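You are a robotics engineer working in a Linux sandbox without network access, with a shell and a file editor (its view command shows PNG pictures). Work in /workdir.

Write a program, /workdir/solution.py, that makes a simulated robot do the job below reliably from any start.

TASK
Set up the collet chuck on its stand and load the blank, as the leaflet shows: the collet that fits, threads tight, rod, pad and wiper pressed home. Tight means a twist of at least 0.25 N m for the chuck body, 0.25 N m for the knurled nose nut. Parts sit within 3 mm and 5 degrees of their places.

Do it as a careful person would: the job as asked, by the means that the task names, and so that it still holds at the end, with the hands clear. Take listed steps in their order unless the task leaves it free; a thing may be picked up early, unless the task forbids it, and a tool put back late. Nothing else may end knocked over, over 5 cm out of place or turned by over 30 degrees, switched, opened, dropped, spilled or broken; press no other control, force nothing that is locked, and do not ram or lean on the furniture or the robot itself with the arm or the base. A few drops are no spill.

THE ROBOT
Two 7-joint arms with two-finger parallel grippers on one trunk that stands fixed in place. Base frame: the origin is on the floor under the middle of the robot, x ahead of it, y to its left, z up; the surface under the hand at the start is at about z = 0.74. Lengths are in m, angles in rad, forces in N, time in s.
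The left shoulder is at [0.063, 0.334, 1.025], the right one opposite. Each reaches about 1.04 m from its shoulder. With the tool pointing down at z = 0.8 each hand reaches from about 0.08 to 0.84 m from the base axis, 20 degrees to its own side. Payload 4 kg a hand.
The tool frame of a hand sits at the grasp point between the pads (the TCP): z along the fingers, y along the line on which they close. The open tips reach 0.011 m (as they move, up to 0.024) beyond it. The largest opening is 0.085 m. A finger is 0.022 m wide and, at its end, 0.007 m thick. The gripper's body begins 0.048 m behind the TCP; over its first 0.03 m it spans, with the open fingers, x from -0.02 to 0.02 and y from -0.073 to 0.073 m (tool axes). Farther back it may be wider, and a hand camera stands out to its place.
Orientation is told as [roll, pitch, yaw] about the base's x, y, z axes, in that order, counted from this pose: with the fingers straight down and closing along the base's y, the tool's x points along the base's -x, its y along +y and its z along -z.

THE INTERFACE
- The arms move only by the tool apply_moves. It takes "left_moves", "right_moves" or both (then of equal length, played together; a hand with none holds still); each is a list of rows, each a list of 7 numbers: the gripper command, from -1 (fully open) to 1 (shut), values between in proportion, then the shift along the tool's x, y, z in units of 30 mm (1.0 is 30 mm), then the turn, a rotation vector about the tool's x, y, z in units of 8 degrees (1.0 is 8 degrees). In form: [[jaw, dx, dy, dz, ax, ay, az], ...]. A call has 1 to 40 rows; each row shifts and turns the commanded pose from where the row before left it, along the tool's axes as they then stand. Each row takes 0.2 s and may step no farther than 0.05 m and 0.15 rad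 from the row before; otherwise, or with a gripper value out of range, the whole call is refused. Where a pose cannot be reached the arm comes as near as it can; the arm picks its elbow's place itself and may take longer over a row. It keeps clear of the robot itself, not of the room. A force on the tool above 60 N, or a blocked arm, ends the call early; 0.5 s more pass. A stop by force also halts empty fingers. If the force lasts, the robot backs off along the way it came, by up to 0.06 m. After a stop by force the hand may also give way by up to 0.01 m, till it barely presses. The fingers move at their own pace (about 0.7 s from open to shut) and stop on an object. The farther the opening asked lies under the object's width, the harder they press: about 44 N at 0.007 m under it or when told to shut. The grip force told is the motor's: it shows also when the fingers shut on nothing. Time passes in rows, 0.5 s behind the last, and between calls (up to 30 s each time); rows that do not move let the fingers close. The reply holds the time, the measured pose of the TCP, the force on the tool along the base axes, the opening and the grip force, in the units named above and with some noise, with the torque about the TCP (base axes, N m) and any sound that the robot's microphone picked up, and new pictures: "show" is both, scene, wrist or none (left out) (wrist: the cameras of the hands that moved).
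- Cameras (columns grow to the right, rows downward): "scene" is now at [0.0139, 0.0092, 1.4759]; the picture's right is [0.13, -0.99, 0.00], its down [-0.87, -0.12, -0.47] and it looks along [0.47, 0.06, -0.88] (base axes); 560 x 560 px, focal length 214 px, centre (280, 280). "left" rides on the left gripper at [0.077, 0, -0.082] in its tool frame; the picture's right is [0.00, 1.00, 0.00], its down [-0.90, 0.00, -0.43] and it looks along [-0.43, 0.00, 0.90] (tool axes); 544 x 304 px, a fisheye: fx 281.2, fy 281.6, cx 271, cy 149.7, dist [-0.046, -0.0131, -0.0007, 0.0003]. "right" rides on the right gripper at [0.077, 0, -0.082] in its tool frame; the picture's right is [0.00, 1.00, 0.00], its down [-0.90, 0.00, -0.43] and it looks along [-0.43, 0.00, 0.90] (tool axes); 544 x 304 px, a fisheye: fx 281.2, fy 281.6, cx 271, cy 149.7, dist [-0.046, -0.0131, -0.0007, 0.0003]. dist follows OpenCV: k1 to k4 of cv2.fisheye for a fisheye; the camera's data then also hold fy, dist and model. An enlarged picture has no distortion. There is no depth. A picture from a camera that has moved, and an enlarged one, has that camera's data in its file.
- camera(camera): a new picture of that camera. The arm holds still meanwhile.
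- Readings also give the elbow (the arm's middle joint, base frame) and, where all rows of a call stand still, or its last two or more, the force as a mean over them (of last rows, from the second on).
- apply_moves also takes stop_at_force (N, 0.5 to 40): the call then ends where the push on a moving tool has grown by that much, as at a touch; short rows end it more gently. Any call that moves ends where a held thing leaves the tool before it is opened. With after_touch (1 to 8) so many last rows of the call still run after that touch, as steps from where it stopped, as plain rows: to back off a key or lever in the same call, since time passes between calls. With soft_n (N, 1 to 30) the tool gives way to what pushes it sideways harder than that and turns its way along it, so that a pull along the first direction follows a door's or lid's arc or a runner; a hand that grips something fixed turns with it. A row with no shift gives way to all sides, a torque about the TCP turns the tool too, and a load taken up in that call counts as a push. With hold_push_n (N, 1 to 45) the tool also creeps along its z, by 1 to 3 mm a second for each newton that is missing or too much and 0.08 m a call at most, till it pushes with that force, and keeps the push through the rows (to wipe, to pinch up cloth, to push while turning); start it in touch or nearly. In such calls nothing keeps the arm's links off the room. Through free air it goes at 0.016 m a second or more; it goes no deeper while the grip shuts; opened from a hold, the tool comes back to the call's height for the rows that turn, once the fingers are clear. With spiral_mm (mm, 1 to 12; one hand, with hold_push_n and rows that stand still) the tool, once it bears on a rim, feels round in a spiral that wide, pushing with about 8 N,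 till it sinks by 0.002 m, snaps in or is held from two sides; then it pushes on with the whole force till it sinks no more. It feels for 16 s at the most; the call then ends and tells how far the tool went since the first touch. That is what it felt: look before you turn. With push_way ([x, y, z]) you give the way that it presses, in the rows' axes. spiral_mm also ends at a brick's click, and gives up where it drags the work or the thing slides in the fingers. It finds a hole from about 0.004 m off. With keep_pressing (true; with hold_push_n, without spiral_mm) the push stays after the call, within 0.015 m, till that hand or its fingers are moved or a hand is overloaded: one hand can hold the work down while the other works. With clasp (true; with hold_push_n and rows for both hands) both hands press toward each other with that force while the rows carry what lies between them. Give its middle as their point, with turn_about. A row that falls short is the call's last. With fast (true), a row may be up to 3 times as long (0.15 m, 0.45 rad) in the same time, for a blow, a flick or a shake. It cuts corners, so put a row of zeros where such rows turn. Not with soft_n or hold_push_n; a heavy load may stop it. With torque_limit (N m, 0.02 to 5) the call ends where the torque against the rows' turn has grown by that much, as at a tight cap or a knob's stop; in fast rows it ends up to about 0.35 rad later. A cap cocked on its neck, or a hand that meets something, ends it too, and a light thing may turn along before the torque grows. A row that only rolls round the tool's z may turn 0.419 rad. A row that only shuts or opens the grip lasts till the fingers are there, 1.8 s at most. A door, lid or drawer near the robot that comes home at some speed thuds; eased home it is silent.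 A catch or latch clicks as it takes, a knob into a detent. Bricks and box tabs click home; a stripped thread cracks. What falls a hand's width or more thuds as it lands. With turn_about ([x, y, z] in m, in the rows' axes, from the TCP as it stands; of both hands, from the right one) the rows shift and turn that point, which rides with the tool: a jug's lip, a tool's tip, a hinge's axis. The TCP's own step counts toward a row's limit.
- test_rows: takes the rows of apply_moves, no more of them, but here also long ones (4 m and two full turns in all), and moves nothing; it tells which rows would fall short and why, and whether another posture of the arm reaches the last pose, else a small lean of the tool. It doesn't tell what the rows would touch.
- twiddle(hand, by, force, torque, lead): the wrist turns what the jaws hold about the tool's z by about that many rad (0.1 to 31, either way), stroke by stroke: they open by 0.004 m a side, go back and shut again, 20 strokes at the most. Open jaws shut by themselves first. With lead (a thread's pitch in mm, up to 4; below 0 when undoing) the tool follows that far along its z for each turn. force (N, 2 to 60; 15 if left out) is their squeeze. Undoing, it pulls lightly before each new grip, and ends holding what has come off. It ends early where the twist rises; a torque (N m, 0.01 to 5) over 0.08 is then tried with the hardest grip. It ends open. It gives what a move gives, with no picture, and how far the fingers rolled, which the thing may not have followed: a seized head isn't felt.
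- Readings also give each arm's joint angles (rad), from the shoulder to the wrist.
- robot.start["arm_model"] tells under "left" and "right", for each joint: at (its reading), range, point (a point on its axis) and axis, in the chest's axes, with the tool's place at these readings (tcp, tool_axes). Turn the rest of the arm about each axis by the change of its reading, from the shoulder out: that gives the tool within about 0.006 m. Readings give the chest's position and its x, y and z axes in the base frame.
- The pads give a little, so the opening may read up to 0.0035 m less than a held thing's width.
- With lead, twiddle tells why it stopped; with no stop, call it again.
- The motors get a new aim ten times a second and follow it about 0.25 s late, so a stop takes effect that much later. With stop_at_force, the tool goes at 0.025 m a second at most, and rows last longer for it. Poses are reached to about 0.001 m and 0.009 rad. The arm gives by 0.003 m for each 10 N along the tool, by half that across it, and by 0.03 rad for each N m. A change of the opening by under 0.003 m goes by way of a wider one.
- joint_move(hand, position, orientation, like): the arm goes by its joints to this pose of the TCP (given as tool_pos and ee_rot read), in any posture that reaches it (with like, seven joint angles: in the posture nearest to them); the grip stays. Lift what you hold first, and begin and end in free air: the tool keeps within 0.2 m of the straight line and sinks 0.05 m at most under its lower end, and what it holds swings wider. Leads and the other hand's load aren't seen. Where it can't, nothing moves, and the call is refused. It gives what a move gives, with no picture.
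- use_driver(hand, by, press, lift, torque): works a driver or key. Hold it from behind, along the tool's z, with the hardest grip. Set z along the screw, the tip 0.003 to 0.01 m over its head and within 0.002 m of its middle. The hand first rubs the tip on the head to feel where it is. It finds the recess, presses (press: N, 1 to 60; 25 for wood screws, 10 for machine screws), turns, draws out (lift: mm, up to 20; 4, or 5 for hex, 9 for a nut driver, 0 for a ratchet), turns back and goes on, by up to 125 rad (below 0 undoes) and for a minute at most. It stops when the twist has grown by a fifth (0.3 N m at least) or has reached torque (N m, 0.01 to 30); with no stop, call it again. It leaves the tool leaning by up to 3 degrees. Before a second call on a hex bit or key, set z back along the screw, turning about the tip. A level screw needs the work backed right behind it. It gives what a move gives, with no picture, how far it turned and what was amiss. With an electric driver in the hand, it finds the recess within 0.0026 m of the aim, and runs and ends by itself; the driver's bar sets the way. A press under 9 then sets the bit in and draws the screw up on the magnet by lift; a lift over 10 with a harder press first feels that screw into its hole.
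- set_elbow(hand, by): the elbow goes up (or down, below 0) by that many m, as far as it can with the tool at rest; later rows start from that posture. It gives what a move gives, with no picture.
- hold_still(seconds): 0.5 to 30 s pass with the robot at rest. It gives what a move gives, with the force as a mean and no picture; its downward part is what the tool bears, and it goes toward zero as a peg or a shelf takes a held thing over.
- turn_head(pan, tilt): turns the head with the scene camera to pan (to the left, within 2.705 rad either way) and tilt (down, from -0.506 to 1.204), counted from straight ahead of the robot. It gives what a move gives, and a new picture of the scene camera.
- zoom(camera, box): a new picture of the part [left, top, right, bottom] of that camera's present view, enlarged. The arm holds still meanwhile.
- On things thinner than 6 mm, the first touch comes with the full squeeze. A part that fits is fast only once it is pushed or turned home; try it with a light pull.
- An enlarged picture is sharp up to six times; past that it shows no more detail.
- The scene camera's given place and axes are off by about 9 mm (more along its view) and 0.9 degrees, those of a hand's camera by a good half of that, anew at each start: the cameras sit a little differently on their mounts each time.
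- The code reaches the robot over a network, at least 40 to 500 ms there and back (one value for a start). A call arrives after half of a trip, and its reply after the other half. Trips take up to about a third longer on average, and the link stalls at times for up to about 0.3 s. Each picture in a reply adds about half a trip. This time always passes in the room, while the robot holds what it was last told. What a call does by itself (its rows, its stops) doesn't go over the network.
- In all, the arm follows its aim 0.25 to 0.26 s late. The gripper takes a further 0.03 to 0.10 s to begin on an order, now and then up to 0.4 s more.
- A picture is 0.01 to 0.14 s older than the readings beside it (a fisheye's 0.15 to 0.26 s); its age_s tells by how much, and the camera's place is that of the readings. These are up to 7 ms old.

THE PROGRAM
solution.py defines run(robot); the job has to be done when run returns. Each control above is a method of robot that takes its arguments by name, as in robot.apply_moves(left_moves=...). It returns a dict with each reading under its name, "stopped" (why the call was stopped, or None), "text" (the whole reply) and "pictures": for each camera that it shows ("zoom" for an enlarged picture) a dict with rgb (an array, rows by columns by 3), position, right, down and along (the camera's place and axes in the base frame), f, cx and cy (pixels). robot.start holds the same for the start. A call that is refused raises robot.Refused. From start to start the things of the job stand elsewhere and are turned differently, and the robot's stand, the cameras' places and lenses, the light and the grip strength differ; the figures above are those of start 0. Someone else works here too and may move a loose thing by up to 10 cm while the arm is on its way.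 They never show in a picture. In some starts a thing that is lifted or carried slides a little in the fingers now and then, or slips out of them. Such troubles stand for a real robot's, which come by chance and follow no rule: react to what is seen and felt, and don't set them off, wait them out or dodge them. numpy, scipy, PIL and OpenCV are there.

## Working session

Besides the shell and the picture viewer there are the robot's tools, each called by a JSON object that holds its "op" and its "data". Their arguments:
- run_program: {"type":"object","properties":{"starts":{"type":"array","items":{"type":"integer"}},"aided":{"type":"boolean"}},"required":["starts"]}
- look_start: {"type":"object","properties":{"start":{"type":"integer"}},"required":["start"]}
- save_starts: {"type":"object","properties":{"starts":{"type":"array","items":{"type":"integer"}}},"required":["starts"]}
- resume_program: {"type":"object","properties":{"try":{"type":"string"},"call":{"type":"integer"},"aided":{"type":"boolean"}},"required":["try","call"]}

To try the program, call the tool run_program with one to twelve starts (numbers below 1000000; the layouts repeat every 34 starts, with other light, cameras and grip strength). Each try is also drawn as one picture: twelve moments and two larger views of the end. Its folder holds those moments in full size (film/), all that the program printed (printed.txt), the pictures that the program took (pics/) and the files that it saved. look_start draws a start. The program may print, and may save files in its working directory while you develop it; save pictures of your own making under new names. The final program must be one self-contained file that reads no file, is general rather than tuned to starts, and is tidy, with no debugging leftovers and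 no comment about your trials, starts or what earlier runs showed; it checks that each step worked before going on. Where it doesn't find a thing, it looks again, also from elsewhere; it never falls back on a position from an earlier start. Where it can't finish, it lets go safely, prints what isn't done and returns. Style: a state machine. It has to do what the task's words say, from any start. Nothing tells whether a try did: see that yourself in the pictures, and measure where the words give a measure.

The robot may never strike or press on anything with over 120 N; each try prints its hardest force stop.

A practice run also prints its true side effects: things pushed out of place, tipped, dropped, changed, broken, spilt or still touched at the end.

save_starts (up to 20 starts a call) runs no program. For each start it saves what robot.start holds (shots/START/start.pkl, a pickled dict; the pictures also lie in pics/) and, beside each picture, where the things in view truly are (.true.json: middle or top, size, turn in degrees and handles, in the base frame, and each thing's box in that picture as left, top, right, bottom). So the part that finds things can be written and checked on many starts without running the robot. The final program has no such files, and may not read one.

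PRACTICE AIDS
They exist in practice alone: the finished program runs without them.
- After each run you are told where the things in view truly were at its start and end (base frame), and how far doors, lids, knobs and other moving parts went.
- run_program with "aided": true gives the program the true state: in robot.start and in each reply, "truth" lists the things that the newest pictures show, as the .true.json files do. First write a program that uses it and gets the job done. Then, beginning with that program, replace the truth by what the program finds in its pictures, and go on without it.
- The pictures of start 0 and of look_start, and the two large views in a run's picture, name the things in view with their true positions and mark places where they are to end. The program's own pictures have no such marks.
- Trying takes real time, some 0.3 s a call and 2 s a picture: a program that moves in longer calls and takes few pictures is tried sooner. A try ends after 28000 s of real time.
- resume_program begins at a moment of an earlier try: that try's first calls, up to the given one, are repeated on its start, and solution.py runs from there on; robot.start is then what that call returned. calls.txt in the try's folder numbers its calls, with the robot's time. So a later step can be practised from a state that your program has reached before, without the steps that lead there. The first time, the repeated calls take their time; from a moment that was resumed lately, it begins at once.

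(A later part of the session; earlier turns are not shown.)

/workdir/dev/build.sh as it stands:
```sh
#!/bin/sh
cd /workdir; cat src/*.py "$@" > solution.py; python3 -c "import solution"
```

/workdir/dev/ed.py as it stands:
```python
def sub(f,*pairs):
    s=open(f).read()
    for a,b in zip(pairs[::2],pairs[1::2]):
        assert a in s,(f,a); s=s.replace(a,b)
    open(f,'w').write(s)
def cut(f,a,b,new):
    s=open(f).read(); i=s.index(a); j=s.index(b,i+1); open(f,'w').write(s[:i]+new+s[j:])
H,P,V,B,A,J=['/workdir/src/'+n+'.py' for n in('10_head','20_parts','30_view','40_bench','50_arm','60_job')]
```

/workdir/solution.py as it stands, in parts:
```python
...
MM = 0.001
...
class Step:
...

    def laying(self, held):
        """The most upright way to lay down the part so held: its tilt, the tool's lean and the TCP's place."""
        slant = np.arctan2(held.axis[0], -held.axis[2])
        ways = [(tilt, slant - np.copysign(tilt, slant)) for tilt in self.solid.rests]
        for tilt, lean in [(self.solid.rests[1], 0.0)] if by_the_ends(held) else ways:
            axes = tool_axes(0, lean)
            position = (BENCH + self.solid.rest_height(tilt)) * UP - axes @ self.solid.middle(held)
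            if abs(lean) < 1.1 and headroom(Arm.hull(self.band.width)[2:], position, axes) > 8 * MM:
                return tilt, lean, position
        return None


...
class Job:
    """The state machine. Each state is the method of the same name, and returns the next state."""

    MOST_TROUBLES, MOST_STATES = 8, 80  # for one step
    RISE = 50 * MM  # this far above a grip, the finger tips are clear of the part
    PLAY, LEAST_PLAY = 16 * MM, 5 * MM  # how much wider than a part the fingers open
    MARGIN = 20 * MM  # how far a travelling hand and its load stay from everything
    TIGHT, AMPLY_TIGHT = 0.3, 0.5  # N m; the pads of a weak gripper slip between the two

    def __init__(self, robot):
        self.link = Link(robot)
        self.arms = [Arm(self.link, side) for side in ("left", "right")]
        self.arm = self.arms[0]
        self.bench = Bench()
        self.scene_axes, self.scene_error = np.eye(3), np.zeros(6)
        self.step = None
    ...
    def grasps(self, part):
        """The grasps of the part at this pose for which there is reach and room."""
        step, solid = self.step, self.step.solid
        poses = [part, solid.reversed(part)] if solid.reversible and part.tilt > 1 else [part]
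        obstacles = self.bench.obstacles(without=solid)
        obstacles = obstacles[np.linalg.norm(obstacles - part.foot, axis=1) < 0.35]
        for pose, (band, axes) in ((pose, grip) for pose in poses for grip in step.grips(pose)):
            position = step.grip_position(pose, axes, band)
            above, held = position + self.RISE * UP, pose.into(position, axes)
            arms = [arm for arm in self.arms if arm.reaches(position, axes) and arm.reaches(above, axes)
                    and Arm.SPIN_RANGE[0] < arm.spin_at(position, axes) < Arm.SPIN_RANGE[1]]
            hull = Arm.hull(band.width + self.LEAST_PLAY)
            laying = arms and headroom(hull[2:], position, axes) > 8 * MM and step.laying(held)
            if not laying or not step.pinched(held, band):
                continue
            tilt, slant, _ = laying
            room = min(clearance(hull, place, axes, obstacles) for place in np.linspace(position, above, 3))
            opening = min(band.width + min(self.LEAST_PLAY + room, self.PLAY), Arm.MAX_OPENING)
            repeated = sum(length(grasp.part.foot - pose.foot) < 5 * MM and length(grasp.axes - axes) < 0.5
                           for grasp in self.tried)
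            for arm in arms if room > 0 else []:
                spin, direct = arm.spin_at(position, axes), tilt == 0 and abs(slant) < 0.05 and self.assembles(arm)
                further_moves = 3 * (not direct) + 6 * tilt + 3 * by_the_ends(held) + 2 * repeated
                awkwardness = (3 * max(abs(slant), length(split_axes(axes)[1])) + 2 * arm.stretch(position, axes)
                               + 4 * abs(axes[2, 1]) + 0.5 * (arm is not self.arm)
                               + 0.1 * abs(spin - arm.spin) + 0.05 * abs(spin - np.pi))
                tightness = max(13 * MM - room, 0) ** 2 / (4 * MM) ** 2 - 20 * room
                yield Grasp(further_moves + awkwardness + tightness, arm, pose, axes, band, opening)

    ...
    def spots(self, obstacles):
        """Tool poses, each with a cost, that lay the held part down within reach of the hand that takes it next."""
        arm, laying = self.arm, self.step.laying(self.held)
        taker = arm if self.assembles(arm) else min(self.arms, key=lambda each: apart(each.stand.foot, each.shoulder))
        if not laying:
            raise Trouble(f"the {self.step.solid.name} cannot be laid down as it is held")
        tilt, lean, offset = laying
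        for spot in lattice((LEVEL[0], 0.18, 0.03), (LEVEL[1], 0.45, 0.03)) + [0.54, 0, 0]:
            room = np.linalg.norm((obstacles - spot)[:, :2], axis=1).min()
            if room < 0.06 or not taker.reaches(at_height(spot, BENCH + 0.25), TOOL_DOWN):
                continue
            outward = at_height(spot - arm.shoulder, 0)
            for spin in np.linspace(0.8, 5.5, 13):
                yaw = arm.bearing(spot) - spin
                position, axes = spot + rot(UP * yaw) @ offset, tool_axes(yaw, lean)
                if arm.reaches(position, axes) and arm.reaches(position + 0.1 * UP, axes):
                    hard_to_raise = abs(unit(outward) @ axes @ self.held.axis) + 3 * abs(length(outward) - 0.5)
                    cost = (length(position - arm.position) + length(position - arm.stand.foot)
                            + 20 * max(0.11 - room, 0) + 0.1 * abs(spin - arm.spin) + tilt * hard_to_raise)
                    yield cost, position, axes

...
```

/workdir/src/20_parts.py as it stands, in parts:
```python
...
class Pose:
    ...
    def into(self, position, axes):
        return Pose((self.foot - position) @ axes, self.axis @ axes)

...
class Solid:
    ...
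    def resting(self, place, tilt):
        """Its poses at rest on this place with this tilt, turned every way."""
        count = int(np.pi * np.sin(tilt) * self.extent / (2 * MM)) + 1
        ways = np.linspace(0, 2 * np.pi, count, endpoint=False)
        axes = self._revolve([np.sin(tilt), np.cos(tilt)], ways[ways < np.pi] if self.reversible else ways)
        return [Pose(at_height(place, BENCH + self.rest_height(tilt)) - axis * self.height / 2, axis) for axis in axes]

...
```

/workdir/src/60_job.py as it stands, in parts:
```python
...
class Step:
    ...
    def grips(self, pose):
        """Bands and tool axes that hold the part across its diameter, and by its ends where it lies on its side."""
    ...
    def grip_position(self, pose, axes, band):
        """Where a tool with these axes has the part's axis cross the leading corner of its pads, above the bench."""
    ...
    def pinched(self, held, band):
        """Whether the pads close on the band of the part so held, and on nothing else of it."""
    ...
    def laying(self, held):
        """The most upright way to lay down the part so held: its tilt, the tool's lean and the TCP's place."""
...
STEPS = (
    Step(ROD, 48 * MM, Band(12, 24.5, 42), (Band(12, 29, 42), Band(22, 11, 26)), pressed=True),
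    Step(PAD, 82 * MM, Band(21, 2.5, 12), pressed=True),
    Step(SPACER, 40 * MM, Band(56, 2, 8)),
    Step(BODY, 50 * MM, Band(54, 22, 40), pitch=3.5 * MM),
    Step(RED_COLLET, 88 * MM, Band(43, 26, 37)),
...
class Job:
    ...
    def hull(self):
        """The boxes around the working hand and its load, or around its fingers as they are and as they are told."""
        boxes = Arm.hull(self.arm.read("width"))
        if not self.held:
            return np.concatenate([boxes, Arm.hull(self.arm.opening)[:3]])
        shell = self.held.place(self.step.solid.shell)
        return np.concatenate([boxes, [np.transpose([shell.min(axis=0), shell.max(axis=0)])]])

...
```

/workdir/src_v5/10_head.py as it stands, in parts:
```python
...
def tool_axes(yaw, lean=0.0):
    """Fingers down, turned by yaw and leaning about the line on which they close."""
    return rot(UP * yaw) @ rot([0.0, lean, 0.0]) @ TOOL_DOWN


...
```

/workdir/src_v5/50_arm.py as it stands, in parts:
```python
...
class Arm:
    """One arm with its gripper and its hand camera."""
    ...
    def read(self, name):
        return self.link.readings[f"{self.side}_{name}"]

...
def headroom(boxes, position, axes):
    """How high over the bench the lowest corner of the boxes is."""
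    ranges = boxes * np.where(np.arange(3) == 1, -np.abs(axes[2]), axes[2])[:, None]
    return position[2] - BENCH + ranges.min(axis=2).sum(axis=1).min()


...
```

View /workdir/pics/m3.png

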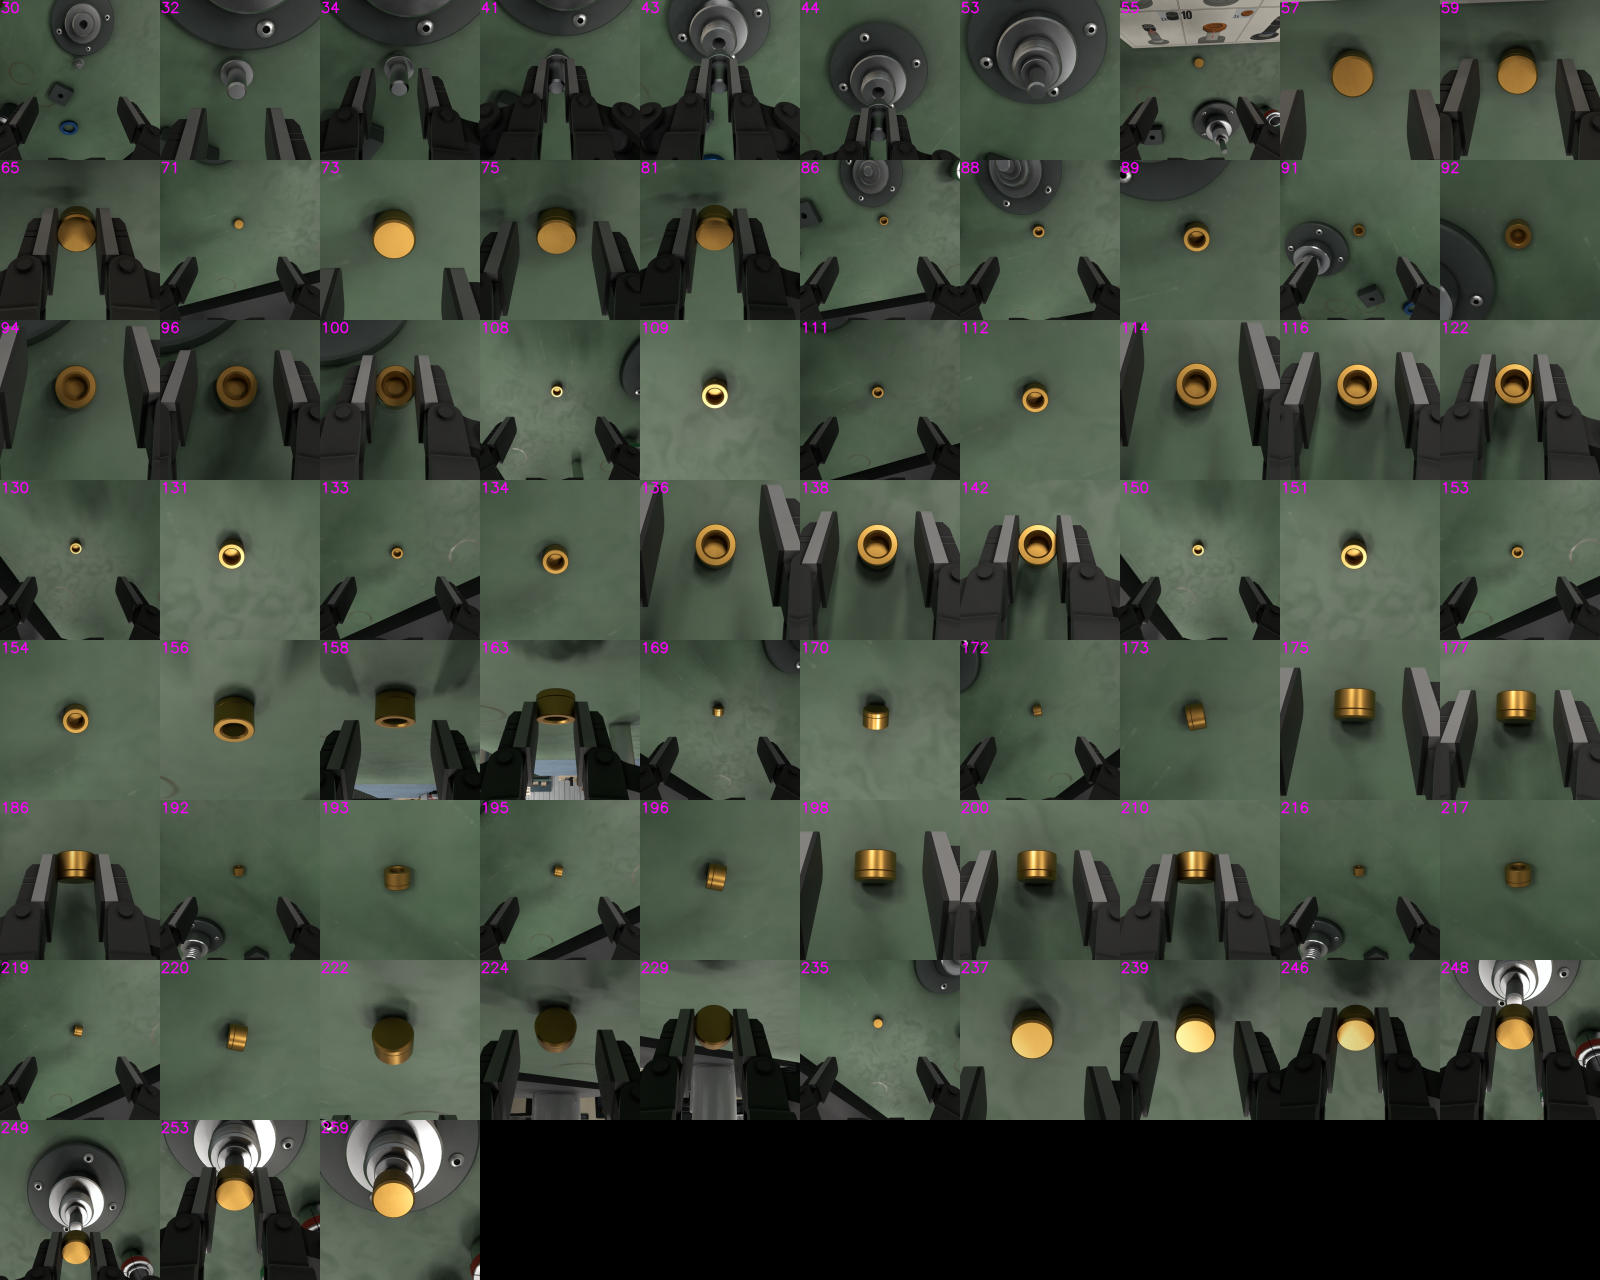

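```bash
cd /workdir && cat > dev/t24.py <<'EOF'
exec(open('/workdir/dev/common.py').read())
for st in STEPS:
    so=st.solid; seen=set()
    for tilt in so.rests[1:]:
        pose=so.resting(np.array([.5,0,0]),tilt)[0]
        for band,axes in st.grips(pose):
            if abs(axes[2,1])>.01: continue
            pos=st.grip_position(pose,axes,band); held=pose.into(pos,axes); lay=st.laying(held)
            if lay and lay[0]<tilt and st.pinched(held,band) and headroom(Arm.hull(band.width+.005)[2:],pos,axes)>.008:
                seen.add((round(np.degrees(tilt)),round(np.degrees(lay[0])),round(abs(lay[1]),2),round(1000*headroom(Arm.hull(st.band.width)[2:],lay[2],tool_axes(0,lay[1])),1)))
    print(so.name,*[f'{a}>{b} {c} {d};' for a,b,c,d in sorted(seen) if d<11 or c>1])
EOF
python3 dev/t24.py
```

```text
stop rod 103>0 1.07 16.2; 103>0 1.07 33.5;
brass stop pad 90>0 0.77 8.0; 90>0 1.07 8.9; 180>90 0.97 8.8;
blue spacer ring 90>0 1.07 11.4;
chuck body 90>0 1.07 31.4; 180>90 1.07 22.2;
red band collet 76>0 1.07 35.4; 180>76 0.81 8.7;
sleeve blank 90>0 1.07 31.9; 90>0 1.07 47.9;
bronze thrust ring 90>0 0.77 8.9; 90>0 1.07 11.4;
knurled nose nut 90>0 1.07 17.4; 180>90 1.07 24.2;
orange wiper ring 90>0 1.07 16.4; 180>90 1.07 16.2;
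```

```bash
cd /workdir && python3 - <<'EOF'
exec(open('/workdir/dev/ed.py').read())
sub(J,'''    def laying(self, held):
''','''    def laying(self, held, most_lean, least_room):
''','''            if abs(lean) < 1.1 and headroom(Arm.hull(self.band.width)[2:], position, axes) > 8 * MM:
''','''            if abs(lean) < most_lean and headroom(Arm.hull(self.band.width)[2:], position, axes) > least_room:
''','> 8 * MM and step.laying(held)','> 8 * MM and step.laying(held, *self.EASY_LEAN)',
'self.step.laying(self.held)','self.step.laying(self.held, *self.UTMOST_LEAN)',
'''    TIGHT, AMPLY_TIGHT =''','''    EASY_LEAN, UTMOST_LEAN = (1.1, 8 * MM), (1.2, 3 * MM)  # of a hand that lays a part down: angle, room under it
    TIGHT, AMPLY_TIGHT =''')
EOF
dev/build.sh; awk 'length>120' solution.py
for r in runs/0{11,12,13,14,15,16,17,18,19,20,21,22,29,30}_*; do [ -f $r/log.txt ] && awk '/^== /{st=$2; $1="";$2=""; sub(/\(call.*/,""); p=$0} /TROUBLE.*left the/{print st p}' $r/log.txt; done | sort | uniq -c | sort -k3 | tr '\n' ';' | tr -s ' '
```

```text
 4 ALIGN blue spacer ring ; 1 INSPECT brass stop pad ; 5 ALIGN brass stop pad ; 1 SET_DOWN bronze thrust ring ; 2 INSPECT bronze thrust ring ; 3 ALIGN bronze thrust ring ; 2 SET_DOWN chuck body ; 1 ALIGN knurled nose nut ; 1 SET_DOWN knurled nose nut ; 2 ALIGN orange wiper ring ; 1 ALIGN red band collet ; 2 SET_DOWN red band collet ; 1 ALIGN sleeve blank ; 1 INSPECT sleeve blank ; 1 SET_DOWN sleeve blank ; 2 SET_DOWN stop rod ; 3 INSPECT stop rod ; 4 ALIGN stop rod ;
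```

```bash
cd /workdir && sed -i 's/^SEED,PDROP,PSTACK=.*/SEED,PDROP,PSTACK=3,.4,.1/' dev/ha.py && dev/build.sh dev/logger.py dev/ha.py
```

```text
(no output)
```

{"op": "run_program", "data": {"starts": [82,83,84,85,86,87], "aided": true}}

```text
start 82: the program ran to its end; ended at 1691 s after 542 calls; force stops 0; side effects: ck nut is still touched; picture: runs/033_start82/film.png
truly, at the start (base frame, m): blue spacer ring middle [0.747, 0.272, 0.745], turned 15.0 degrees; red band collet middle [0.421, -0.136, 0.761], turned -155.0 degrees; slim sleeve blank middle [0.542, -0.163, 0.775], turned 90.0 degrees; bronze thrust ring middle [0.541, 0.367, 0.744], turned -170.0 degrees; stop rod middle [0.683, 0.167, 0.762], turned 143.0 degrees; brass stop pad middle [0.47, 0.261, 0.747], turned -67.0 degrees; chuck body middle [0.67, -0.001, 0.771], turned 150.0 degrees; knurled nose nut middle [0.477, -0.305, 0.758], turned 128.0 degrees; orange wiper ring middle [0.647, -0.306, 0.747], turned -18.0 degrees; stop rod holder middle [0.56, 0.08, 0.749], turned -90.0 degrees; green band collet middle [0.56, -0.26, 0.761], turned -90.0 degrees
truly, at the end (base frame, m): blue spacer ring middle [0.595, -0.09, 0.785], turned -55.0 degrees; red band collet middle [0.595, -0.09, 0.848], turned -159.0 degrees; slim sleeve blank middle [0.595, -0.09, 0.871], turned 96.0 degrees; bronze thrust ring middle [0.595, -0.09, 0.868], turned 116.0 degrees; stop rod middle [0.595, -0.09, 0.81], turned 127.0 degrees; brass stop pad middle [0.595, -0.09, 0.829], turned -87.0 degrees; chuck body middle [0.595, -0.09, 0.821], turned 137.0 degrees; knurled nose nut middle [0.19, -0.367, 0.747], turned 65.0 degrees; orange wiper ring middle [0.647,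 -0.306, 0.747], turned -18.0 degrees; tee-handle hex key middle [0.59, 0.815, 0.795], turned 0.0 degrees; key holder middle [0.59, 0.815, 0.762], turned -90.0 degrees
SEARCH: the knurled nose nut is not to be found
Not done: knurled nose nut, orange wiper ring.

start 83: the program ran to its end; ended at 712 s after 347 calls; force stops 0; side effects: ck blank on the floor; picture: runs/033_start83/film.png
truly, at the start (base frame, m): blue spacer ring middle [0.662, 0.333, 0.745], turned -166.0 degrees; red band collet middle [0.411, -0.044, 0.761], turned -20.0 degrees; slim sleeve blank middle [0.517, 0.046, 0.775], turned 134.0 degrees; bronze thrust ring middle [0.594, 0.196, 0.744], turned 137.0 degrees; stop rod middle [0.682, 0.089, 0.762], turned -83.0 degrees; brass stop pad middle [0.472, 0.094, 0.747], turned 150.0 degrees; chuck body middle [0.387, 0.29, 0.771], turned -99.0 degrees; knurled nose nut middle [0.673, -0.001, 0.758], turned 175.0 degrees; orange wiper ring middle [0.595, -0.185, 0.747], turned 174.0 degrees; stop rod holder middle [0.56, 0.28, 0.749], turned -90.0 degrees; green band collet middle [0.56, -0.06, 0.761], turned -90.0 degrees
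truly, at the end (base frame, m): blue spacer ring middle [0.596, 0.11, 0.785], turned 172.0 degrees; red band collet middle [0.596, 0.11, 0.848], turned 5.0 degrees; slim sleeve blank middle [-0.102, -0.998, 0.013], turned -17.0 degrees; bronze thrust ring middle [0.594, 0.196, 0.744], turned 137.0 degrees; stop rod middle [0.595, 0.11, 0.81], turned 11.0 degrees; brass stop pad middle [0.595, 0.11, 0.829], turned 168.0 degrees; chuck body middle [0.595, 0.11, 0.821], turned 59.0 degrees; knurled nose nut middle [0.673, -0.001, 0.758], turned 175.0 degrees; orange wiper ring middle [0.595, -0.185, 0.747], turned 174.0 degrees
SEARCH: FLOOR
Not done: sleeve blank, bronze thrust ring, knurled nose nut, orange wiper ring.

start 84: the program ran to its end; ended at 1579 s after 578 calls; force stops 0; side effects: none; picture: runs/033_start84/film.png
truly, at the start (base frame, m): blue spacer ring middle [0.658, 0.481, 0.745], turned 35.0 degrees; red band collet middle [0.728, -0.171, 0.761], turned 50.0 degrees; slim sleeve blank middle [0.821, -0.19, 0.775], turned -55.0 degrees; bronze thrust ring middle [0.43, 0.281, 0.744], turned -44.0 degrees; stop rod middle [0.529, 0.246, 0.762], turned -159.0 degrees; brass stop pad middle [0.729, 0.302, 0.747], turned -109.0 degrees; chuck body middle [0.579, 0.175, 0.771], turned 64.0 degrees; knurled nose nut middle [0.686, 0.003, 0.758], turned -12.0 degrees; orange wiper ring middle [0.478, -0.046, 0.747], turned 120.0 degrees; stop rod holder middle [0.61, 0.28, 0.749], turned -90.0 degrees; green band collet middle [0.61, -0.06, 0.761], turned -90.0 degrees
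truly, at the end (base frame, m): blue spacer ring middle [0.645, 0.11, 0.785], turned 1.0 degrees; red band collet middle [0.645, 0.11, 0.848], turned 94.0 degrees; slim sleeve blank middle [0.644, 0.11, 0.871], turned -3.0 degrees; bronze thrust ring middle [0.644, 0.11, 0.868], turned 28.0 degrees; stop rod middle [0.645, 0.11, 0.81], turned -169.0 degrees; brass stop pad middle [0.645, 0.11, 0.829], turned -76.0 degrees; chuck body middle [0.645, 0.11, 0.821], turned 50.0 degrees; knurled nose nut middle [0.645, 0.11, 0.861], turned -89.0 degrees; orange wiper ring middle [0.645, 0.11, 0.881], turned 159.0 degrees
The chuck is set up and the blank is loaded.

start 85: the program ran to its end; ended at 1299 s after 558 calls; force stops 0; side effects: none; picture: runs/033_start85/film.png
truly, at the start (base frame, m): blue spacer ring middle [0.443, -0.004, 0.745], turned -67.0 degrees; red band collet middle [0.58, -0.041, 0.761], turned 34.0 degrees; slim sleeve blank middle [0.638, -0.126, 0.775], turned 62.0 degrees; bronze thrust ring middle [0.561, 0.488, 0.744], turned 168.0 degrees; stop rod middle [0.725, 0.18, 0.762], turned -142.0 degrees; brass stop pad middle [0.638, 0.169, 0.747], turned 85.0 degrees; chuck body middle [0.619, 0.373, 0.771], turned 53.0 degrees; knurled nose nut middle [0.561, -0.215, 0.758], turned -21.0 degrees; orange wiper ring middle [0.707, -0.21, 0.747], turned -15.0 degrees; stop rod holder middle [0.56, 0.23, 0.749], turned -90.0 degrees; green band collet middle [0.56, -0.11, 0.761], turned -90.0 degrees
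truly, at the end (base frame, m): blue spacer ring middle [0.594, 0.06, 0.785], turned -54.0 degrees; red band collet middle [0.595, 0.061, 0.848], turned 44.0 degrees; slim sleeve blank middle [0.595, 0.06, 0.871], turned -149.0 degrees; bronze thrust ring middle [0.595, 0.061, 0.868], turned 105.0 degrees; stop rod middle [0.595, 0.06, 0.81], turned -157.0 degrees; brass stop pad middle [0.595, 0.06, 0.829], turned -106.0 degrees; chuck body middle [0.595, 0.06, 0.821], turned -174.0 degrees; knurled nose nut middle [0.595, 0.06, 0.861], turned -15.0 degrees; orange wiper ring middle [0.595, 0.06, 0.881], turned 41.0 degrees
The chuck is set up and the blank is loaded.

start 86: the program ran to its end; ended at 1501 s after 679 calls; force stops 0; side effects: none; picture: runs/033_start86/film.png
truly, at the start (base frame, m): blue spacer ring middle [0.696, 0.002, 0.745], turned 168.0 degrees; red band collet middle [0.577, -0.346, 0.761], turned 138.0 degrees; slim sleeve blank middle [0.488, -0.348, 0.775], turned -22.0 degrees; bronze thrust ring middle [0.724, 0.224, 0.744], turned 145.0 degrees; stop rod middle [0.478, -0.192, 0.762], turned -174.0 degrees; brass stop pad middle [0.605, 0.215, 0.747], turned -83.0 degrees; chuck body middle [0.469, 0.348, 0.771], turned 84.0 degrees; knurled nose nut middle [0.643, -0.2, 0.758], turned 115.0 degrees; orange wiper ring middle [0.678, -0.09, 0.747], turned -115.0 degrees; green band collet middle [0.56, -0.26, 0.761], turned -90.0 degrees; stop rod holder middle [0.56, 0.08, 0.749], turned -90.0 degrees
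truly, at the end (base frame, m): blue spacer ring middle [0.596, -0.09, 0.785], turned 160.0 degrees; red band collet middle [0.595, -0.09, 0.848], turned 175.0 degrees; slim sleeve blank middle [0.595, -0.089, 0.871], turned 4.0 degrees; bronze thrust ring middle [0.595, -0.09, 0.868], turned 109.0 degrees; stop rod middle [0.595, -0.09, 0.81], turned 60.0 degrees; brass stop pad middle [0.595, -0.09, 0.829], turned -97.0 degrees; chuck body middle [0.595, -0.09, 0.821], turned 130.0 degrees; knurled nose nut middle [0.595, -0.09, 0.861], turned 114.0 degrees; orange wiper ring middle [0.595, -0.09, 0.881], turned -57.0 degrees; tee-handle hex key middle [0.59, 0.815, 0.795], turned 0.0 degrees; key holder middle [0.59, 0.815, 0.762], turned -90.0 degrees
INSPECT: the stop rod has left the fingers
INSPECT: the brass stop pad has left the fingers
ALIGN: stopped in row 13 (left hand): the held thing left the tool; the commanded pose is now the measured one
ALIGN: stopped in row 3 (left hand): the held thing left the tool; the commanded pose is now the measured one
The chuck is set up and the blank is loaded.

start 87: the program ran to its end; ended at 1194 s after 566 calls; force stops 0; side effects: none; picture: runs/033_start87/film.png
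truly, at the start (base frame, m): blue spacer ring middle [0.684, 0.052, 0.745], turned -120.0 degrees; red band collet middle [0.698, -0.028, 0.761], turned 9.0 degrees; slim sleeve blank middle [0.745, -0.346, 0.775], turned -57.0 degrees; bronze thrust ring middle [0.644, 0.251, 0.744], turned 158.0 degrees; stop rod middle [0.536, -0.041, 0.762], turned 164.0 degrees; brass stop pad middle [0.607, 0.112, 0.747], turned -48.0 degrees; chuck body middle [0.619, 0.432, 0.771], turned 173.0 degrees; knurled nose nut middle [0.639, -0.15, 0.758], turned 121.0 degrees; orange wiper ring middle [0.539, -0.229, 0.747], turned 32.0 degrees; stop rod holder middle [0.56, 0.18, 0.749], turned -90.0 degrees; green band collet middle [0.56, -0.16, 0.761], turned -90.0 degrees; chuck leaflet middle [0.853, 0.006, 0.873], turned -94.0 degrees
truly, at the end (base frame, m): blue spacer ring middle [0.596, 0.01, 0.785], turned -127.0 degrees; red band collet middle [0.595, 0.011, 0.848], turned 16.0 degrees; slim sleeve blank middle [0.595, 0.011, 0.871], turned 110.0 degrees; bronze thrust ring middle [0.595, 0.011, 0.868], turned 135.0 degrees; stop rod middle [0.595, 0.01, 0.81], turned -93.0 degrees; brass stop pad middle [0.595, 0.01, 0.829], turned 86.0 degrees; chuck body middle [0.595, 0.01, 0.821], turned 124.0 degrees; knurled nose nut middle [0.595, 0.01, 0.861], turned 133.0 degrees; orange wiper ring middle [0.595, 0.01, 0.881], turned 53.0 degrees
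The chuck is set up and the blank is loaded.
```

```bash
cd /workdir && dev/build.sh
```

```text
(no output)
```

```bash
cd /workdir && grep -E "DROP|examine|TROUBLE|MOVED" runs/033_start82/log.txt | cut -c1-150 | grep -A40 "DROP knurled" | grep -vE "examine \[[56]" | head -24; for s in 82 83 84 85 86 87; do echo -n "$s: "; awk '/== DROP/{printf "| %s: ",$(NF-1)} /examine/{ for(i=1;i<=NF;i++) if($i=="yaw"){t=$(i-1)} } /== PICK/{ if(t!="") printf "%s ",t; t=""}' runs/033_start$s/log.txt; echo; done; grep -h "MOVED chuck leaf" runs/033*/log.txt
```

```text
== DROP knurled nose nut 64
      MOVED knurled nose nut [0.565, -0.145, 0.943] [0.229, -0.343, 0.777] 107
      MOVED knurled nose nut [0.229, -0.343, 0.777] [0.19, -0.366, 0.747] 144
    @398 examine [ 629.2 -116.8] 0.0 [   0.     0.  -722.5] tilt 0.0 | T [ 190. -366.    7.] tilt 144 yaw 66.0 cpu 18
    @404 examine [ 217.6 -339.3] 0.22 [ 209.4 -357.5   28.7] tilt 90.0 | T [ 190. -366.    7.] tilt 144 yaw 66.0 cpu 21
    @410 examine [ 564.3 -145. ] 0.19 [ 579.2 -137.7   68.1] tilt 71.4 | T [ 190. -366.    7.] tilt 144 yaw 66.0 cpu 23
    @432 examine [ 553.8 -122.7] 0.0 [   0.     0.  -722.5] tilt 0.0 | T [ 190. -366.    7.] tilt 144 yaw 65.0 cpu 19
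    @439 examine [870.4 171.1] 0.0 [   0.     0.  -722.5] tilt 0.0 | T [ 190. -366.    7.] tilt 144 yaw 65.0 cpu 20
    @452 examine [ 560.  -257.4] 0.0 [   0.     0.  -722.5] tilt 0.0 | T [ 190. -366.    7.] tilt 144 yaw 65.0 cpu 21
    @488 examine [ 595.  -151.8] 0.0 [   0.     0.  -722.5] tilt 0.0 | T [ 190. -366.    7.] tilt 144 yaw 65.0 cpu 23
    @516 examine [ 762.  -169.5] 0.0 [   0.     0.  -722.5] tilt 0.0 | T [ 190. -367.    7.] tilt 144 yaw 65.0 cpu 21
82: | rod: 0 | pad: 90 90 | ring: 0 | nut: 
83: | rod: 103 102 | pad: 0 | body: 90 | blank: 
84: | pad: 180 180 180 90 | ring: 0 | nut: 0 | ring: 34 
85: | pad: 180 90 | ring: 0 | body: 180 90 | blank: 90 | ring: 0 | ring: 0 
86: | rod: 103 103 103 102 0 0 | ring: 20 | body: 90 | collet: 180 180 76 0 | ring: 39 
87: | rod: 103 103 | pad: 90 90 | blank: 90 | ring: 180 90 
```

View /workdir/runs/033_start82/film.png

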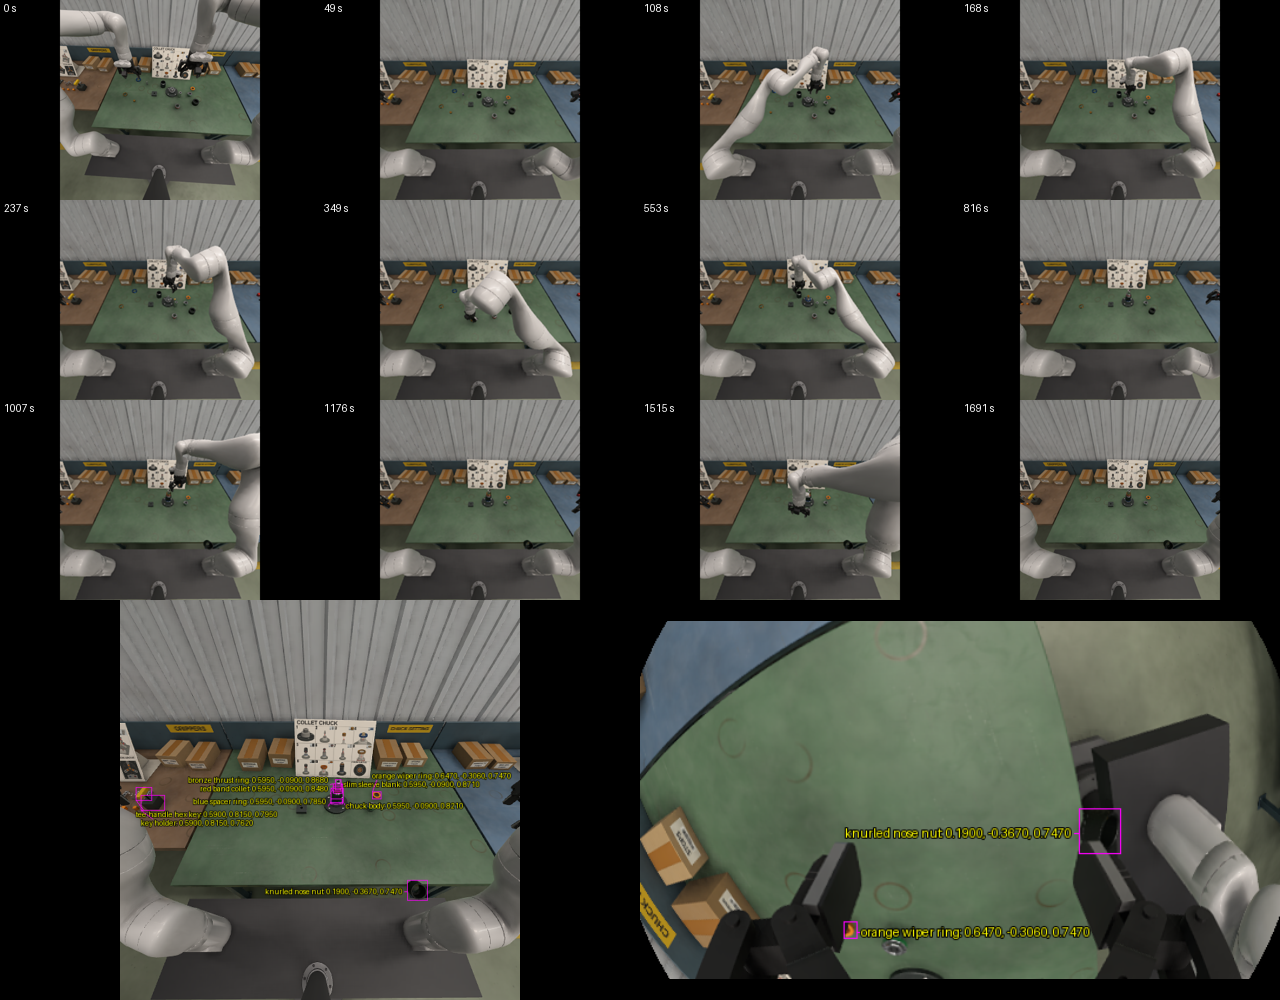

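```bash
cd /workdir && grep -A110 "DROP brass" runs/033_start84/log.txt | grep -E "^==|examine|fit|stop_at|MOVED|apply[0-9][0-9]" | cut -c1-190 | head -62
```

```text
== DROP brass stop pad 7
  #62 137.3 l apply26 p [649.1 116.3 138.9] spin 2.6 lean 0.080 F [-0.6 -0.3 -0.3] w 20.9 J [ 0.5  0.9  0.3  1.1 -0.2  1.2 -0.5]
      MOVED brass stop pad [0.65, 0.117, 0.858] [0.702, 0.185, 0.747] 179
== RECOVER brass stop pad (call 64) cpu 24
== SEARCH brass stop pad (call 66) cpu 24
  #70 151.3 l apply16 p [645.3 108.4 183.5] spin 4.4 lean 0.004 F [ 0.7  0.5 -0.7] w 85.0 J [ 0.3  0.9 -0.1  0.9  0.1  1.4  1.2]
    @72 examine [644.9 108.9] 0.0 [   0.    0. -733.] tilt 0.0 | T [702. 185.   7.] tilt 180 yaw 52.0 cpu 8
  #78 173.1 l apply16 p [700.7 184.1 114.2] spin 2.6 lean 0.004 F [-0.3 -0.9  0.2] w 85.0 J [ 0.3  1.   0.3  0.8 -0.3  1.3 -0.4]
    @80 examine [702.2 183.2] 0.84 [702.2 183.6   6.9] tilt 180.0 | T [702. 185.   7.] tilt 180 yaw 52.0 cpu 2
== PICK brass stop pad (call 80) cpu 37
  #81 182.1 l apply16 p [704.9 193.1  78.4] spin 1.7 lean 0.695 F [-0.2  0.2 -0.3] w 37.6 J [-0.   1.3  0.1  0.5 -0.7  1.7 -1.1]
    @82 fit s stop pad 0.79 [702.4 183.6   7.2] tilt 180.0 tool [33.6  1.  55.6] | T [702. 185.   7.] tilt 180 yaw 52.0
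    @82 fit s stop pad 0.54 [702.3 183.2   7.4] tilt 0.0 tool [42.1  1.1 66.4] | T [702. 185.   7.] tilt 180 yaw 52.0
    @84 fit s stop pad 0.78 [702.2 183.2   7.3] tilt 180.0 tool [ 7.8 -1.2 23.7] | T [702. 185.   7.] tilt 180 yaw 52.0
    @84 fit s stop pad 0.46 [701.9 182.2   7.3] tilt 0.0 tool [16.  -1.2 35. ] | T [702. 185.   7.] tilt 180 yaw 52.0
== INSPECT brass stop pad (call 86) cpu 39
    @88 fit s stop pad 0.78 [702.8 182.7  27.3] tilt 180.0 tool [ 2.6  0.5 16.1] | T [703. 184.  27.] tilt 180 yaw 52.0
    @88 fit s stop pad 0.78 [702.8 182.7  27.3] tilt 180.0 tool [ 2.6  0.5 16.1] | T [703. 184.  27.] tilt 180 yaw 52.0
    @88 fit s stop pad 0.79 [702.8 182.7  27.3] tilt 179.9 tool [ 2.6  0.5 16. ] | T [703. 184.  27.] tilt 180 yaw 52.0
== SET_DOWN brass stop pad (call 88) cpu 39
  #89 201.5 l apply39 p [512.5 429.3  33.3] spin 1.5 lean 0.871 F [-1.1  0.1 -0.8] w 20.9 J [ 0.8  1.2  0.9  1.6 -0.1  0.9 -1.9]
  #90 203.5 l apply7 stop_at_f=4 p [512.9 429.9  23.9] spin 1.5 lean 0.871 F [0.1 0.7 0.5] w 20.9 stopped in row 5 (left hand): the force on the tool changed by as much as was asked; the com
      MOVED brass stop pad [0.508, 0.451, 0.757] [0.505, 0.478, 0.747] 180
== LOCATE brass stop pad (call 92) cpu 41
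== SEARCH brass stop pad (call 92) cpu 41
  #93 210.5 l apply11 p [510.4 448.4 114.7] spin 1.5 lean 0.003 F [-0.1 -0.4 -0.2] w 85.4
  #96 216.1 l apply16 p [510.4 450.5 112.5] spin 3.3 lean 0.006 F [-0.5  0.7 -1. ] w 85.4 J [-0.2  0.6  0.   1.7 -0.   0.8  0.2]
    @98 examine [510. 450.] 0.83 [504.4 477.3   6.8] tilt 180.0 | T [505. 478.   7.] tilt 180 yaw 71.0 cpu 2
== PICK brass stop pad (call 98) cpu 43
  #99 223.4 l apply14 p [493.1 481.7  74.5] spin 3.8 lean 0.904 F [-0.1 -1.3 -0.6] w 37.7 J [-1.5  1.1 -1.   2.3  0.2 -0.2  1.2]
    @100 fit s stop pad 0.89 [505.  476.9   7.7] tilt 180.0 tool [-39.    0.6  47.1] | T [505. 478.   7.] tilt 180 yaw 71.0
    @100 fit s stop pad 0.71 [505.9 476.5   6.5] tilt 0.0 tool [-50.4   0.8  57.3] | T [505. 478.   7.] tilt 180 yaw 71.0
    @102 fit s stop pad 0.87 [505.  477.1   8.2] tilt 180.0 tool [-10.3  -0.3  22.4] | T [505. 478.   7.] tilt 180 yaw 71.0
    @102 fit s stop pad 0.64 [506.2 476.7   7.1] tilt 0.0 tool [-21.3  -0.3  32.9] | T [505. 478.   7.] tilt 180 yaw 71.0
== INSPECT brass stop pad (call 104) cpu 44
    @106 fit s stop pad 0.85 [504.3 477.   27.1] tilt 180.0 tool [-1.6  1.  15.5] | T [504. 478.  25.] tilt 180 yaw 71.0
    @106 fit s stop pad 0.85 [504.2 477.   27.4] tilt 180.0 tool [-1.4  1.  15.3] | T [504. 478.  25.] tilt 180 yaw 71.0
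    @106 fit s stop pad 0.89 [506.6 476.2  24.8] tilt 162.8 tool [-3.4  0.9 17.4] | T [504. 478.  25.] tilt 180 yaw 71.0
== SET_DOWN brass stop pad (call 106) cpu 45
  #108 243.0 l apply7 stop_at_f=4 p [534.5 424.4  31.7] spin 3.9 lean 0.606 F [-1.3 -0.7  0.7] w 20.7 stopped in row 5 (left hand): the force on the tool changed by as much as was asked; the
      MOVED brass stop pad [0.538, 0.422, 0.749] [0.54, 0.421, 0.747] 180
== LOCATE brass stop pad (call 110) cpu 50
== SEARCH brass stop pad (call 110) cpu 50
  #114 254.8 l apply16 p [539.4 419.4 113.8] spin 2.1 lean 0.005 F [ 0.   0.  -0.3] w 85.4 J [-0.   0.6  0.2  1.6 -0.2  0.9 -0.8]
    @116 examine [540. 420.] 0.82 [539.3 420.    6.3] tilt 180.0 | T [540. 421.   7.] tilt 180 yaw 56.0 cpu 2
== PICK brass stop pad (call 116) cpu 52
  #117 262.3 l apply14 p [530.5 412.5  75.1] spin 2.6 lean 0.897 F [ 0.1 -0.5  0.1] w 37.2 J [ 0.9  1.   0.9  2.4 -0.2 -0.5 -1. ]
    @118 fit s stop pad 0.88 [540.  420.5   7.2] tilt 180.0 tool [-39.9  -0.4  47.7] | T [540. 421.   7.] tilt 180 yaw 56.0
    @118 fit s stop pad 0.7 [540.9 421.3   5.8] tilt 0.0 tool [-51.2  -0.5  58.2] | T [540. 421.   7.] tilt 180 yaw 56.0
    @120 fit s stop pad 0.86 [539.8 420.2   7.8] tilt 180.0 tool [-9.7  0.9 21.4] | T [540. 421.   7.] tilt 180 yaw 56.0
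    @120 fit s stop pad 0.66 [540.8 421.1   6.7] tilt 0.0 tool [-20.8   0.9  31.8] | T [540. 421.   7.] tilt 180 yaw 56.0
== INSPECT brass stop pad (call 122) cpu 53
    @124 fit s stop pad 0.84 [540.7 419.9  28.3] tilt 180.0 tool [-0.5  0.9 15.2] | T [540. 421.  26.] tilt 180 yaw 56.0
    @124 fit s stop pad 0.85 [540.6 419.8  28.8] tilt 180.0 tool [-0.2  0.9 14.8] | T [540. 421.  26.] tilt 180 yaw 56.0
    @124 fit s stop pad 0.85 [541.7 420.8  26.6] tilt 171.8 tool [-1.7  0.9 16.6] | T [540. 421.  26.] tilt 180 yaw 56.0
== SET_DOWN brass stop pad (call 124) cpu 54
  #125 278.3 l apply20 p [507.1 405.   37.6] spin 1.6 lean 0.670 F [-0.1  0.2 -0.1] w 21.1 J [-1.   1.1 -0.8  1.6  0.1  0.9 -1.2]
  #126 280.3 l apply7 stop_at_f=4 p [507.  405.4  25.7] spin 1.6 lean 0.670 F [0.6 1.2 0.1] w 21.1 stopped in row 5 (left hand): the force on the tool changed by as much as was asked; the co
      MOVED brass stop pad [0.509, 0.386, 0.754] [0.501, 0.385, 0.75] 90
== LOCATE brass stop pad (call 128) cpu 56
== SEARCH brass stop pad (call 128) cpu 56
  #132 292.4 l apply16 p [509.6 390.  113.1] spin 3.4 lean 0.004 F [-0.9  0.7  0.6] w 85.1 J [-0.7  0.8 -0.9  1.7  0.7  1.  -0.3]
```

```bash
cd /workdir && python3 - <<'EOF'
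exec(open('/workdir/dev/ed.py').read())
sub(J,'MOST_TROUBLES, MOST_STATES = 8, 80','MOST_TROUBLES, MOST_STATES = 10, 130')
EOF
dev/build.sh; awk 'length>120' solution.py; cp solution.py dev/solution_034.py; diff dev/solution_032.py solution.py; python3 - <<'EOF'
import ast,re
src=open('/workdir/solution.py').read(); t=ast.parse(src)
names=[n.name for n in ast.walk(t) if isinstance(n,(ast.FunctionDef,ast.ClassDef))]+[n.id for n in ast.walk(t) if isinstance(n,ast.Name) and isinstance(n.ctx,ast.Store)]+[n.attr for n in ast.walk(t) if isinstance(n,ast.Attribute) and isinstance(n.ctx,ast.Store)]
print('unused:',sorted({n for n in names if len(re.findall(r'\b'+n+r'\b',src,re.I))<2}))
EOF
grep -n "#" solution.py | grep -v -- "-----" | cut -c1-140
```

```text
1066c1066
<     def laying(self, held):
---
>     def laying(self, held, most_lean, least_room):
1073c1073
<             if abs(lean) < 1.1 and headroom(Arm.hull(self.band.width)[2:], position, axes) > 8 * MM:
---
>             if abs(lean) < most_lean and headroom(Arm.hull(self.band.width)[2:], position, axes) > least_room:
1131c1131
<     MOST_TROUBLES, MOST_STATES = 8, 80  # for one step
---
>     MOST_TROUBLES, MOST_STATES = 10, 130  # for one step
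1134a1135
>     EASY_LEAN, UTMOST_LEAN = (1.1, 8 * MM), (1.2, 3 * MM)  # of a hand that lays a part down: angle, room under it
1576c1577
<             laying = arms and headroom(hull[2:], position, axes) > 8 * MM and step.laying(held)
---
>             laying = arms and headroom(hull[2:], position, axes) > 8 * MM and step.laying(held, *self.EASY_LEAN)
1609c1610
<         arm, laying = self.arm, self.step.laying(self.held)
---
>         arm, laying = self.arm, self.step.laying(self.held, *self.UTMOST_LEAN)
unused: []
281:RED_COLLET = collet("red", 12.8)  # the one whose bore takes the blank
303:# Mean and spread of log brightness, log red/green and log blue/green, counted from the bench's.
317:SHADED = {"steel": None, "brass": "dim brass", "orange": "dim orange"}  # where they mirror the bench
318:SEEN = 0.45  # the score from which a match counts
319:FAINTLY_SEEN = 0.35  # enough where another look backs it up
321:LENIENT = 0.7  # the least credit for colour where a part is expected: seen from near, steel mirrors the hand
323:# A part's freedoms in a fit: shifts and turns, each as long as is likely.
629:        self.lost = None  # a part that may be anywhere, even on top of the stack
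762:    TRUNK_ROOM = 0.16  # how far ahead of the shoulders the wrist stays
779:        self.stand = None  # the stand's pose as this arm measures it
781:    # Readings
812:    # Reach and room
865:    # Pictures
877:    # Moves
1005:    seat: float  # the height of the part's foot over the bench when it is home
1006:    band: Band  # by which it is put on
1007:    spare_bands: tuple = ()  # by which it may also be taken when it has fallen over
1009:    pitch: float = 0.0  # of its thread
1131:    MOST_TROUBLES, MOST_STATES = 10, 130  # for one step
1132:    RISE = 50 * MM  # this far above a grip, the finger tips are clear of the part
1133:    PLAY, LEAST_PLAY = 16 * MM, 5 * MM  # how much wider than a part the fingers open
1134:    MARGIN = 20 * MM  # how far a travelling hand and its load stay from everything
1135:    EASY_LEAN, UTMOST_LEAN = (1.1, 8 * MM), (1.2, 3 * MM)  # of a hand that lays a part down: angle, room under it
1136:    TIGHT, AMPLY_TIGHT = 0.3, 0.5  # N m; the pads of a weak gripper slip between the two
1145:        self.held = None  # the pose of the part in the tool's frame
1147:        self.tried = []  # the grasps tried in this step
1148:        self.last_seen = None  # where the part was when it was last seen or felt
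1149:        self.aim = None  # the stand's axis, as seen past the part in the hand
1168:    # States
1353:        if self.fastened:  # tight before it is home: the thread has not taken properly
1403:    # Looking
1522:    # Judging and planning
1629:    # Moving
```

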